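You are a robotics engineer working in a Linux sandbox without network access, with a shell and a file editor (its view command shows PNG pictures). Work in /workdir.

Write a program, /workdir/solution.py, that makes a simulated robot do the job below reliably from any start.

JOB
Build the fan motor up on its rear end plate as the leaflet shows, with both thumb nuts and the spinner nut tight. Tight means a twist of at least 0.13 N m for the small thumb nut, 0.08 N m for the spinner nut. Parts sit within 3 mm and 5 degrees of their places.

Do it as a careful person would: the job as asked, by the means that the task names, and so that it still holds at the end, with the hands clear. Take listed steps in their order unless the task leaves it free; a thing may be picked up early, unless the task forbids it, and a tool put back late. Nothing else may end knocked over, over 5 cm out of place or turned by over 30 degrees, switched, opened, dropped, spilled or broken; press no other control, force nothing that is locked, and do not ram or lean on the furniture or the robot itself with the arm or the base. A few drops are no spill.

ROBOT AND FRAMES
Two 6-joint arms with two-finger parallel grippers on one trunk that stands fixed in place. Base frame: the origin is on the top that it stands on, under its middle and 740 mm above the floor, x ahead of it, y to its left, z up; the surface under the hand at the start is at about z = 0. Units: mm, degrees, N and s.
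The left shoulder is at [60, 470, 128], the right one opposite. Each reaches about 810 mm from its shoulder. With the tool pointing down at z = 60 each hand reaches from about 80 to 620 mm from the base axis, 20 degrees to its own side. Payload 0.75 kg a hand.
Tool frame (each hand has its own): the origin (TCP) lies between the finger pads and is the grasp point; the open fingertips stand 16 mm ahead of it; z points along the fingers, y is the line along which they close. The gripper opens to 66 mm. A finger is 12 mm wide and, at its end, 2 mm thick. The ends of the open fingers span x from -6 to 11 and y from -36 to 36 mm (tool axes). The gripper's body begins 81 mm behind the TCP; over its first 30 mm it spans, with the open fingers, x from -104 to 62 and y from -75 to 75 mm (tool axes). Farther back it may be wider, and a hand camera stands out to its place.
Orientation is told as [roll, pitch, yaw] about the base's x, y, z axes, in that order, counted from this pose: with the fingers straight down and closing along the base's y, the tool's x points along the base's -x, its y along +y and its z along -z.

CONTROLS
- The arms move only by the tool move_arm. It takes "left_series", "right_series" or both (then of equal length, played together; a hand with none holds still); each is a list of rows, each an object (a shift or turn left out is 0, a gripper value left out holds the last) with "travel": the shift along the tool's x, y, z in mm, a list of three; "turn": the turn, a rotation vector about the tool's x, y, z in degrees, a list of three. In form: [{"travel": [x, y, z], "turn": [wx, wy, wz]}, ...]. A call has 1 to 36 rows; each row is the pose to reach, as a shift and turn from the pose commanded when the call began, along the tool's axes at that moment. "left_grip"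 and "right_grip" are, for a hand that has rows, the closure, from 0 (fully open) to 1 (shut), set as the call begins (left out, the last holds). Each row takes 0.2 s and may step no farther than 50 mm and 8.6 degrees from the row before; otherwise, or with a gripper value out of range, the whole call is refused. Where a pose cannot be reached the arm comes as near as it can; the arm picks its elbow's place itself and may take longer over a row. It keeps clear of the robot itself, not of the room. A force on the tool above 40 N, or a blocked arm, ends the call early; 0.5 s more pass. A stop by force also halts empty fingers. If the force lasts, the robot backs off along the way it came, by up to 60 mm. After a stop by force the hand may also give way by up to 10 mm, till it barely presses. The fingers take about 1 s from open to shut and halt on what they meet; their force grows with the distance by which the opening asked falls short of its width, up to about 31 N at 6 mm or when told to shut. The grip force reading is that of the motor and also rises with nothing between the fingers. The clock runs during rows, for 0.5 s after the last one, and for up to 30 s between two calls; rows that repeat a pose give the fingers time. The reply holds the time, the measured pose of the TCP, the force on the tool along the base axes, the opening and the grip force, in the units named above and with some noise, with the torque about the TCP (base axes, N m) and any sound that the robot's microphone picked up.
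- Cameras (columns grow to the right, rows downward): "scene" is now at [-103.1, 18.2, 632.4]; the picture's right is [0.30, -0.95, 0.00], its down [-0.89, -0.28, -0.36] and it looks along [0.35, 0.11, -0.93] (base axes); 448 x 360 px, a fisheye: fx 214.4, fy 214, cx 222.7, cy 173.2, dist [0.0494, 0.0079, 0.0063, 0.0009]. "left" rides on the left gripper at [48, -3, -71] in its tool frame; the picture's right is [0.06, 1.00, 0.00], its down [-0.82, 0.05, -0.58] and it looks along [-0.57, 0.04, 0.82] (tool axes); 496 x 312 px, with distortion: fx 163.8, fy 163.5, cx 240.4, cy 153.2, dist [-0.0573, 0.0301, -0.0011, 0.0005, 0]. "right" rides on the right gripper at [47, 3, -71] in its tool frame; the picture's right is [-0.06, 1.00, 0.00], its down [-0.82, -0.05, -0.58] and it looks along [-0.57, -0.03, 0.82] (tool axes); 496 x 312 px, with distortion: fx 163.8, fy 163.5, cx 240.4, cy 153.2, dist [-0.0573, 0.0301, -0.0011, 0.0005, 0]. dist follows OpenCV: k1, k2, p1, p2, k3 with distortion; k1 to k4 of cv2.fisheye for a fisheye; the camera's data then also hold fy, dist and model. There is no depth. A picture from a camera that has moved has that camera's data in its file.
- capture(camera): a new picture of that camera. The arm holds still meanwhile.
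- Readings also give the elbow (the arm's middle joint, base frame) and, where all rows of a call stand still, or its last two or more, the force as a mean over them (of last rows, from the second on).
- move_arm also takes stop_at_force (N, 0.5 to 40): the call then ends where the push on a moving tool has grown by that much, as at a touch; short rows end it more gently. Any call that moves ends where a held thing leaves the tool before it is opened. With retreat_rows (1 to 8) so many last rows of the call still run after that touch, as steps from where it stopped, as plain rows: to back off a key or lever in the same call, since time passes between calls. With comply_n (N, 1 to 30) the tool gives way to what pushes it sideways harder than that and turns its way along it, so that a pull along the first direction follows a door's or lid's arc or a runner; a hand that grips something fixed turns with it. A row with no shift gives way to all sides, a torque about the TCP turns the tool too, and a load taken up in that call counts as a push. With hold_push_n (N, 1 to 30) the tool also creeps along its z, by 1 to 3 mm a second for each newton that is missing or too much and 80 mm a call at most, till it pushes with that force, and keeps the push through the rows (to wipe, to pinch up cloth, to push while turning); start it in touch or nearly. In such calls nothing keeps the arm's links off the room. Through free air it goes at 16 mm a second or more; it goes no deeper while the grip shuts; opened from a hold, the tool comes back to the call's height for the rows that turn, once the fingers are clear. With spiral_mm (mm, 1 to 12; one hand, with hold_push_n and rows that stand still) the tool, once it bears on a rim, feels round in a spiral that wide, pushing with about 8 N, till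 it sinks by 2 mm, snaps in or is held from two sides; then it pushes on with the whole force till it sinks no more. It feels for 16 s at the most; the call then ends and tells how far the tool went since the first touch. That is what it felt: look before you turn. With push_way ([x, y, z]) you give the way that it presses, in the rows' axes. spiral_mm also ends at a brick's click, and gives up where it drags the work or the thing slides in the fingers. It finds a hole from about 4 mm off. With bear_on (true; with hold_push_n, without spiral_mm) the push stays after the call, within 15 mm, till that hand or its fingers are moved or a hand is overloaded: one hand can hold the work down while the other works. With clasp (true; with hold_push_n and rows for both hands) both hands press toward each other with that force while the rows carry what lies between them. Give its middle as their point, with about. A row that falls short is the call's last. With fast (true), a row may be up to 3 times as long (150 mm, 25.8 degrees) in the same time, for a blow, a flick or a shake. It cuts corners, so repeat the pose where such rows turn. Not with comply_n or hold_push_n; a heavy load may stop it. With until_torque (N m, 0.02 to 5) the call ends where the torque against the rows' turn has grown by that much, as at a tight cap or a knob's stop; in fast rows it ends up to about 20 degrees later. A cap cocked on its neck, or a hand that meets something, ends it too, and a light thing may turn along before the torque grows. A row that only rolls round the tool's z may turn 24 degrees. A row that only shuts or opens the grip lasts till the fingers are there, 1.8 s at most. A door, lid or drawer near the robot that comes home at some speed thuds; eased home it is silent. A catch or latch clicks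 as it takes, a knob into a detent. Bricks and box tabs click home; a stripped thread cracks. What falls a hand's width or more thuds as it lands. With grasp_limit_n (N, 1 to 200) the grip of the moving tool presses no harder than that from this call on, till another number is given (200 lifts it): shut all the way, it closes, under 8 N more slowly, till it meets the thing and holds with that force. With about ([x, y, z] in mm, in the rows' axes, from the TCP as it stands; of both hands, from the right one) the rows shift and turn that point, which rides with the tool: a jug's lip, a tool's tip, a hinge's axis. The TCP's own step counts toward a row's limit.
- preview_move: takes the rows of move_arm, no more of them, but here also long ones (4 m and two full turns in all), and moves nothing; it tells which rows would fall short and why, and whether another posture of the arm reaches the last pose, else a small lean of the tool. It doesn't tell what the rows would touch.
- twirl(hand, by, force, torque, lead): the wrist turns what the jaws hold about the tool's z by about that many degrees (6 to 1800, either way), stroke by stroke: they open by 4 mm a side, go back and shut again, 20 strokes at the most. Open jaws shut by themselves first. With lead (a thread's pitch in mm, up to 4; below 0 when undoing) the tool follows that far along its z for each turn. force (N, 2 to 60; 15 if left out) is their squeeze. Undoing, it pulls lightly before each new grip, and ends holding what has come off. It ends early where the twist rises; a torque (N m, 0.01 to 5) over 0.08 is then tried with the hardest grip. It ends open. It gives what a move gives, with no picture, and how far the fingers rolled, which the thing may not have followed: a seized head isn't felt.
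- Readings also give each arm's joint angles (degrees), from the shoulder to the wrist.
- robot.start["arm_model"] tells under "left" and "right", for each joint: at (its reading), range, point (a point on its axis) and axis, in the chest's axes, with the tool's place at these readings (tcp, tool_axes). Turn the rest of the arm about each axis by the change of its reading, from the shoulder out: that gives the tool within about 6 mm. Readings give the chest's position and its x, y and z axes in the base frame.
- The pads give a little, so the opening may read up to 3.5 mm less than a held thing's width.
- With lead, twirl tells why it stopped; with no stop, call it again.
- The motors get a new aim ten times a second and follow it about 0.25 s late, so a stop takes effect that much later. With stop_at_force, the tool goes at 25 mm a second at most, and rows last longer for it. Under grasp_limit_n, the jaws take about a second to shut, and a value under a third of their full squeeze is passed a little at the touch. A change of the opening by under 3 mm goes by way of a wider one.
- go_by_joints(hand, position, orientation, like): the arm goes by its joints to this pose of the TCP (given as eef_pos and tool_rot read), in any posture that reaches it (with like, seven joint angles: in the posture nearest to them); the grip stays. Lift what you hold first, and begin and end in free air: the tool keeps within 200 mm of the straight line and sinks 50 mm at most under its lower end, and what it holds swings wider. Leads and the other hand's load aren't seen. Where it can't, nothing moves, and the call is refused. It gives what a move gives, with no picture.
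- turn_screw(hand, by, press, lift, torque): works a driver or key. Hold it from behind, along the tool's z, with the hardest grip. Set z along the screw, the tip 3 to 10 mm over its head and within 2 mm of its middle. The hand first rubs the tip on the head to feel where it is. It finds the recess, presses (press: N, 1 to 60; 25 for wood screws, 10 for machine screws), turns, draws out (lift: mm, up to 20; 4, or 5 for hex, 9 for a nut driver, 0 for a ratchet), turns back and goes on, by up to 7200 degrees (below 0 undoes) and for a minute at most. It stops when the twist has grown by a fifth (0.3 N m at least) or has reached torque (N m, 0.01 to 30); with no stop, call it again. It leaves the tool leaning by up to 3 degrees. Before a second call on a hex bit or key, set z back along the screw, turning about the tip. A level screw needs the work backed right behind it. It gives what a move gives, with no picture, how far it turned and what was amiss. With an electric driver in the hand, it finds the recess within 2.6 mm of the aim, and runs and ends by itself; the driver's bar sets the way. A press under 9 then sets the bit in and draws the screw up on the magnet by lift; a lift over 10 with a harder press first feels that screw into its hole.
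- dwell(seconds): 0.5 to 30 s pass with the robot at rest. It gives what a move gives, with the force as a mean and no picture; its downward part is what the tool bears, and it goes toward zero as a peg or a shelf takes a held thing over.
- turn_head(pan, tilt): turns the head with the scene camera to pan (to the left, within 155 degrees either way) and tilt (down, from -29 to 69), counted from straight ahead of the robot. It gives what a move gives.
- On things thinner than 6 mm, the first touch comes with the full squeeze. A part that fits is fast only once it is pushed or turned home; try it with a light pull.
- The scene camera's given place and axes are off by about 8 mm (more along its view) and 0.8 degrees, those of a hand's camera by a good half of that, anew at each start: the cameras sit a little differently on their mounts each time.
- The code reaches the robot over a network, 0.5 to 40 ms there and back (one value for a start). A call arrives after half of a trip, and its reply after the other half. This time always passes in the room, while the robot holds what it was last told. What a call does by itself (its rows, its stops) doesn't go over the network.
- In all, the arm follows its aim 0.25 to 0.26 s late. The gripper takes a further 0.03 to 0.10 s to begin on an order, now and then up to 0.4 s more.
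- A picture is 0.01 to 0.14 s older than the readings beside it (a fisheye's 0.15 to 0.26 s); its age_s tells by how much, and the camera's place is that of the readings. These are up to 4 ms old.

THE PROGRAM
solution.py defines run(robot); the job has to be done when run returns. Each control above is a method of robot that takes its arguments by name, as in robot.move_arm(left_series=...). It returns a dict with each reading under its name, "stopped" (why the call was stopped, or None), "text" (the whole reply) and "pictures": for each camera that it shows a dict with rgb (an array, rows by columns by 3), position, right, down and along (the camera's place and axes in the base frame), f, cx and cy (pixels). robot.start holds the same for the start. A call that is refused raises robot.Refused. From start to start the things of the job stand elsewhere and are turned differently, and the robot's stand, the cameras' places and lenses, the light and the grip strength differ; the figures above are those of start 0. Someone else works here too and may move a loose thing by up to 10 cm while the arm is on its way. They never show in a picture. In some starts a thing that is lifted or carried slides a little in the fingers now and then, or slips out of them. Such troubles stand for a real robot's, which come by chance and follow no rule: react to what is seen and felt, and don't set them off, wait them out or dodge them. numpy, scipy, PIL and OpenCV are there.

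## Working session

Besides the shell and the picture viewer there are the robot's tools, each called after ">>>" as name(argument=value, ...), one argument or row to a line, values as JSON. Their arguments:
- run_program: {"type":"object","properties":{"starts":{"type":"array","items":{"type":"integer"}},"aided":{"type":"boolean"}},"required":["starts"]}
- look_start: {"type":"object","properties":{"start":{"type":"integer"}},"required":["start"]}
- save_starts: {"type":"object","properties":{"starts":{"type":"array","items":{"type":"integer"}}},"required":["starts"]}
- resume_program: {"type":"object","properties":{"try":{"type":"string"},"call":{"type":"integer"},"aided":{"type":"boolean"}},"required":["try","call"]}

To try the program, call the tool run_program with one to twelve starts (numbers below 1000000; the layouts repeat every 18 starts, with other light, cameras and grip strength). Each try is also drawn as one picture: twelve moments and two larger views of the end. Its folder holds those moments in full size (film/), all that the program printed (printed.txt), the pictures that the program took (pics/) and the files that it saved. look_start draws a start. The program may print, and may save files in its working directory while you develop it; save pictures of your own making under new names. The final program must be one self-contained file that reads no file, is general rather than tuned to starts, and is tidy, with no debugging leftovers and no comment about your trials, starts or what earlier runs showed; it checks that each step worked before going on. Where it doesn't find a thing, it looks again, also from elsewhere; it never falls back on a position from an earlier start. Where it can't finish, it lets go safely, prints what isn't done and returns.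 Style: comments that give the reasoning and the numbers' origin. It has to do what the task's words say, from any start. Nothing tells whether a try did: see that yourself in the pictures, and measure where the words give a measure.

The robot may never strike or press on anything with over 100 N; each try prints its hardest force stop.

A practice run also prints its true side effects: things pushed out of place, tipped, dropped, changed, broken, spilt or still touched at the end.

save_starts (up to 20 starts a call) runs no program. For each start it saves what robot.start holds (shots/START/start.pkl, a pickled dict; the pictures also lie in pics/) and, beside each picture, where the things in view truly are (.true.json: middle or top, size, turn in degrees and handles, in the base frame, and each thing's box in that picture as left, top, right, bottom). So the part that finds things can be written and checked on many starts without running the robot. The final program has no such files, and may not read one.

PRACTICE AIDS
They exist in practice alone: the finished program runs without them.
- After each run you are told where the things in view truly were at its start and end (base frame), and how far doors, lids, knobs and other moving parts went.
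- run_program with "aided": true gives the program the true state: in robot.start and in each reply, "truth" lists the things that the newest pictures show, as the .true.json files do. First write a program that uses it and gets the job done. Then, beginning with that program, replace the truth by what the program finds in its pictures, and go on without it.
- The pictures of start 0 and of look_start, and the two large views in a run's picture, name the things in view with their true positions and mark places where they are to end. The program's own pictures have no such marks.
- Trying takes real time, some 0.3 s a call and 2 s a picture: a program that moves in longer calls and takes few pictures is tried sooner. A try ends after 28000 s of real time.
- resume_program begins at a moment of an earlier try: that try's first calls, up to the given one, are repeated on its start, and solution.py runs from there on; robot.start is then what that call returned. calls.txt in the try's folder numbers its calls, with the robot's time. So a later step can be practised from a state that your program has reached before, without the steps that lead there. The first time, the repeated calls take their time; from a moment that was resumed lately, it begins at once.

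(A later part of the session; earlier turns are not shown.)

View /workdir/v.png

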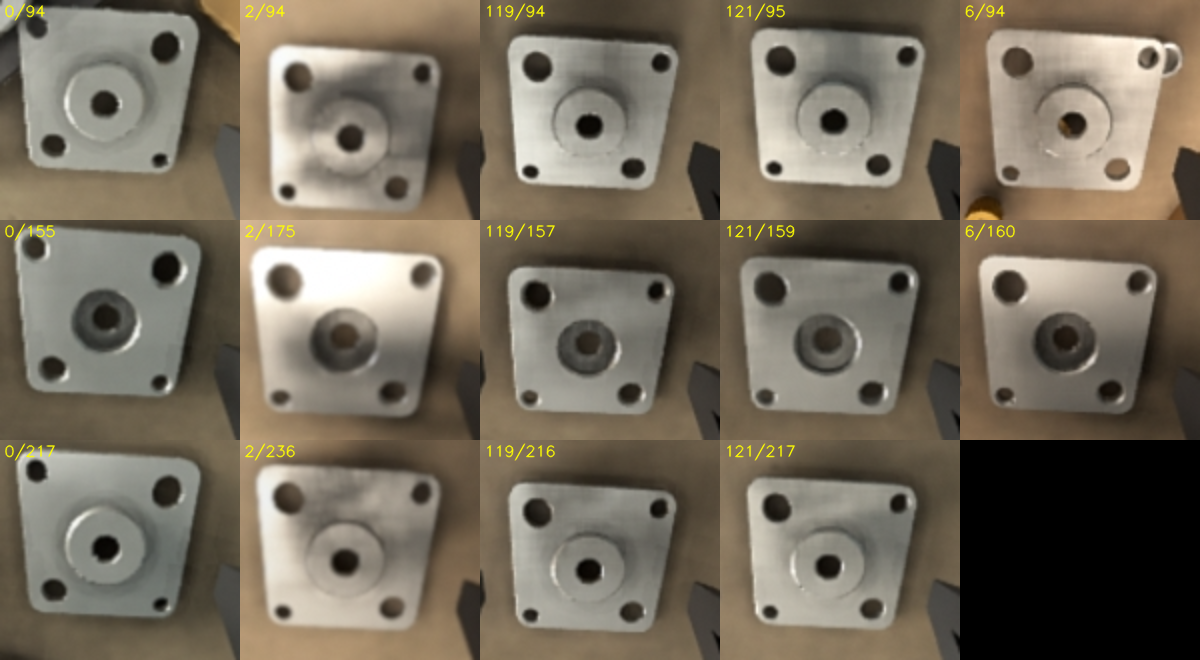

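View /workdir/v2.png

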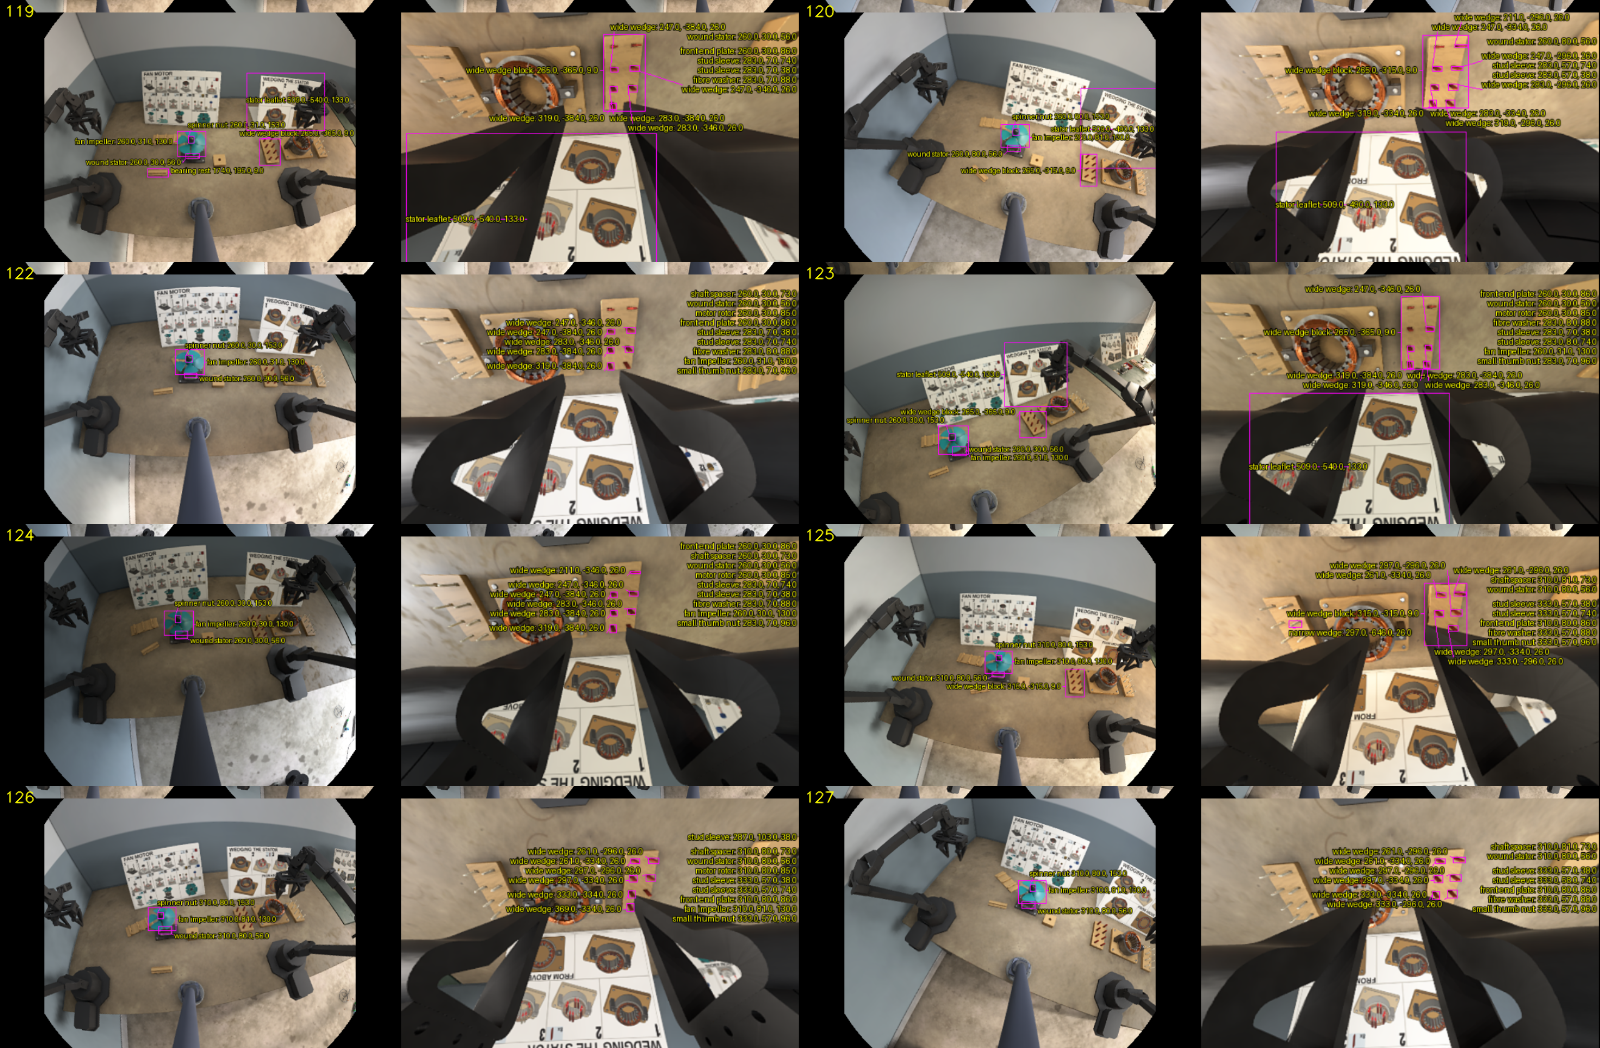

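```bash
cd /workdir; ls -la solution.py; wc -l solution.py; python -c "import solution; print('ok', solution.run)"; grep -nE "open\(|pickle|truth|imwrite|\.save\(|np\.load" solution.py | head; ls -t | head -30
```

```text
-rw-r--r-- 1 agent agent 105231 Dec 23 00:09 solution.py
1990 solution.py
ok <function run at 0x7f2b9580ae80>
solution.py
v2.png
v.png
t67.py
src_bak_0010
runs
fakeflip.py
exp
e48.py
o0.txt
t66.py
v118.png
src_bak_2220
t65.py
fake.py
e47.py
t64.py
t63.py
t62.py
t61.py
t60.py
e46.py
o1.txt
t59.py
e45.py
src_bak_2100
t58.py
t57.py
t56.py
```

```bash
cd /workdir; ls -lt --time-style=full-iso runs | head -12; diff -rq src_bak_2220 src_bak_0010
```

```text
total 552
drwxr-xr-x 4 agent agent 4096 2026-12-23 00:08:06.900023783 +0000 035_start2
drwxr-xr-x 4 agent agent 4096 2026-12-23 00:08:06.036023751 +0000 035_start0
drwxr-xr-x 4 agent agent 4096 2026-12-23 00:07:53.572023296 +0000 035_start119
drwxr-xr-x 4 agent agent 4096 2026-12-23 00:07:51.208023209 +0000 035_start121
drwxr-xr-x 4 agent agent 4096 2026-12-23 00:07:37.384022704 +0000 035_start6
drwxr-xr-x 4 agent agent 4096 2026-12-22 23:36:36.255954681 +0000 034_start121
drwxr-xr-x 4 agent agent 4096 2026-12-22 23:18:09.087914215 +0000 034_start123
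drwxr-xr-x 4 agent agent 4096 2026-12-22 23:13:01.855902986 +0000 034_start126
drwxr-xr-x 4 agent agent 4096 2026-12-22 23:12:45.699902396 +0000 034_start119
drwxr-xr-x 4 agent agent 4096 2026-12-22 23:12:22.335901542 +0000 034_start122
drwxr-xr-x 4 agent agent 4096 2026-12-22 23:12:15.847901305 +0000 034_start124
Files src_bak_2220/f_edges.py and src_bak_0010/f_edges.py differ
Files src_bak_2220/k_bench.py and src_bak_0010/k_bench.py differ
Files src_bak_2220/l_job.py and src_bak_0010/l_job.py differ
Files src_bak_2220/m_build.py and src_bak_0010/m_build.py differ
```

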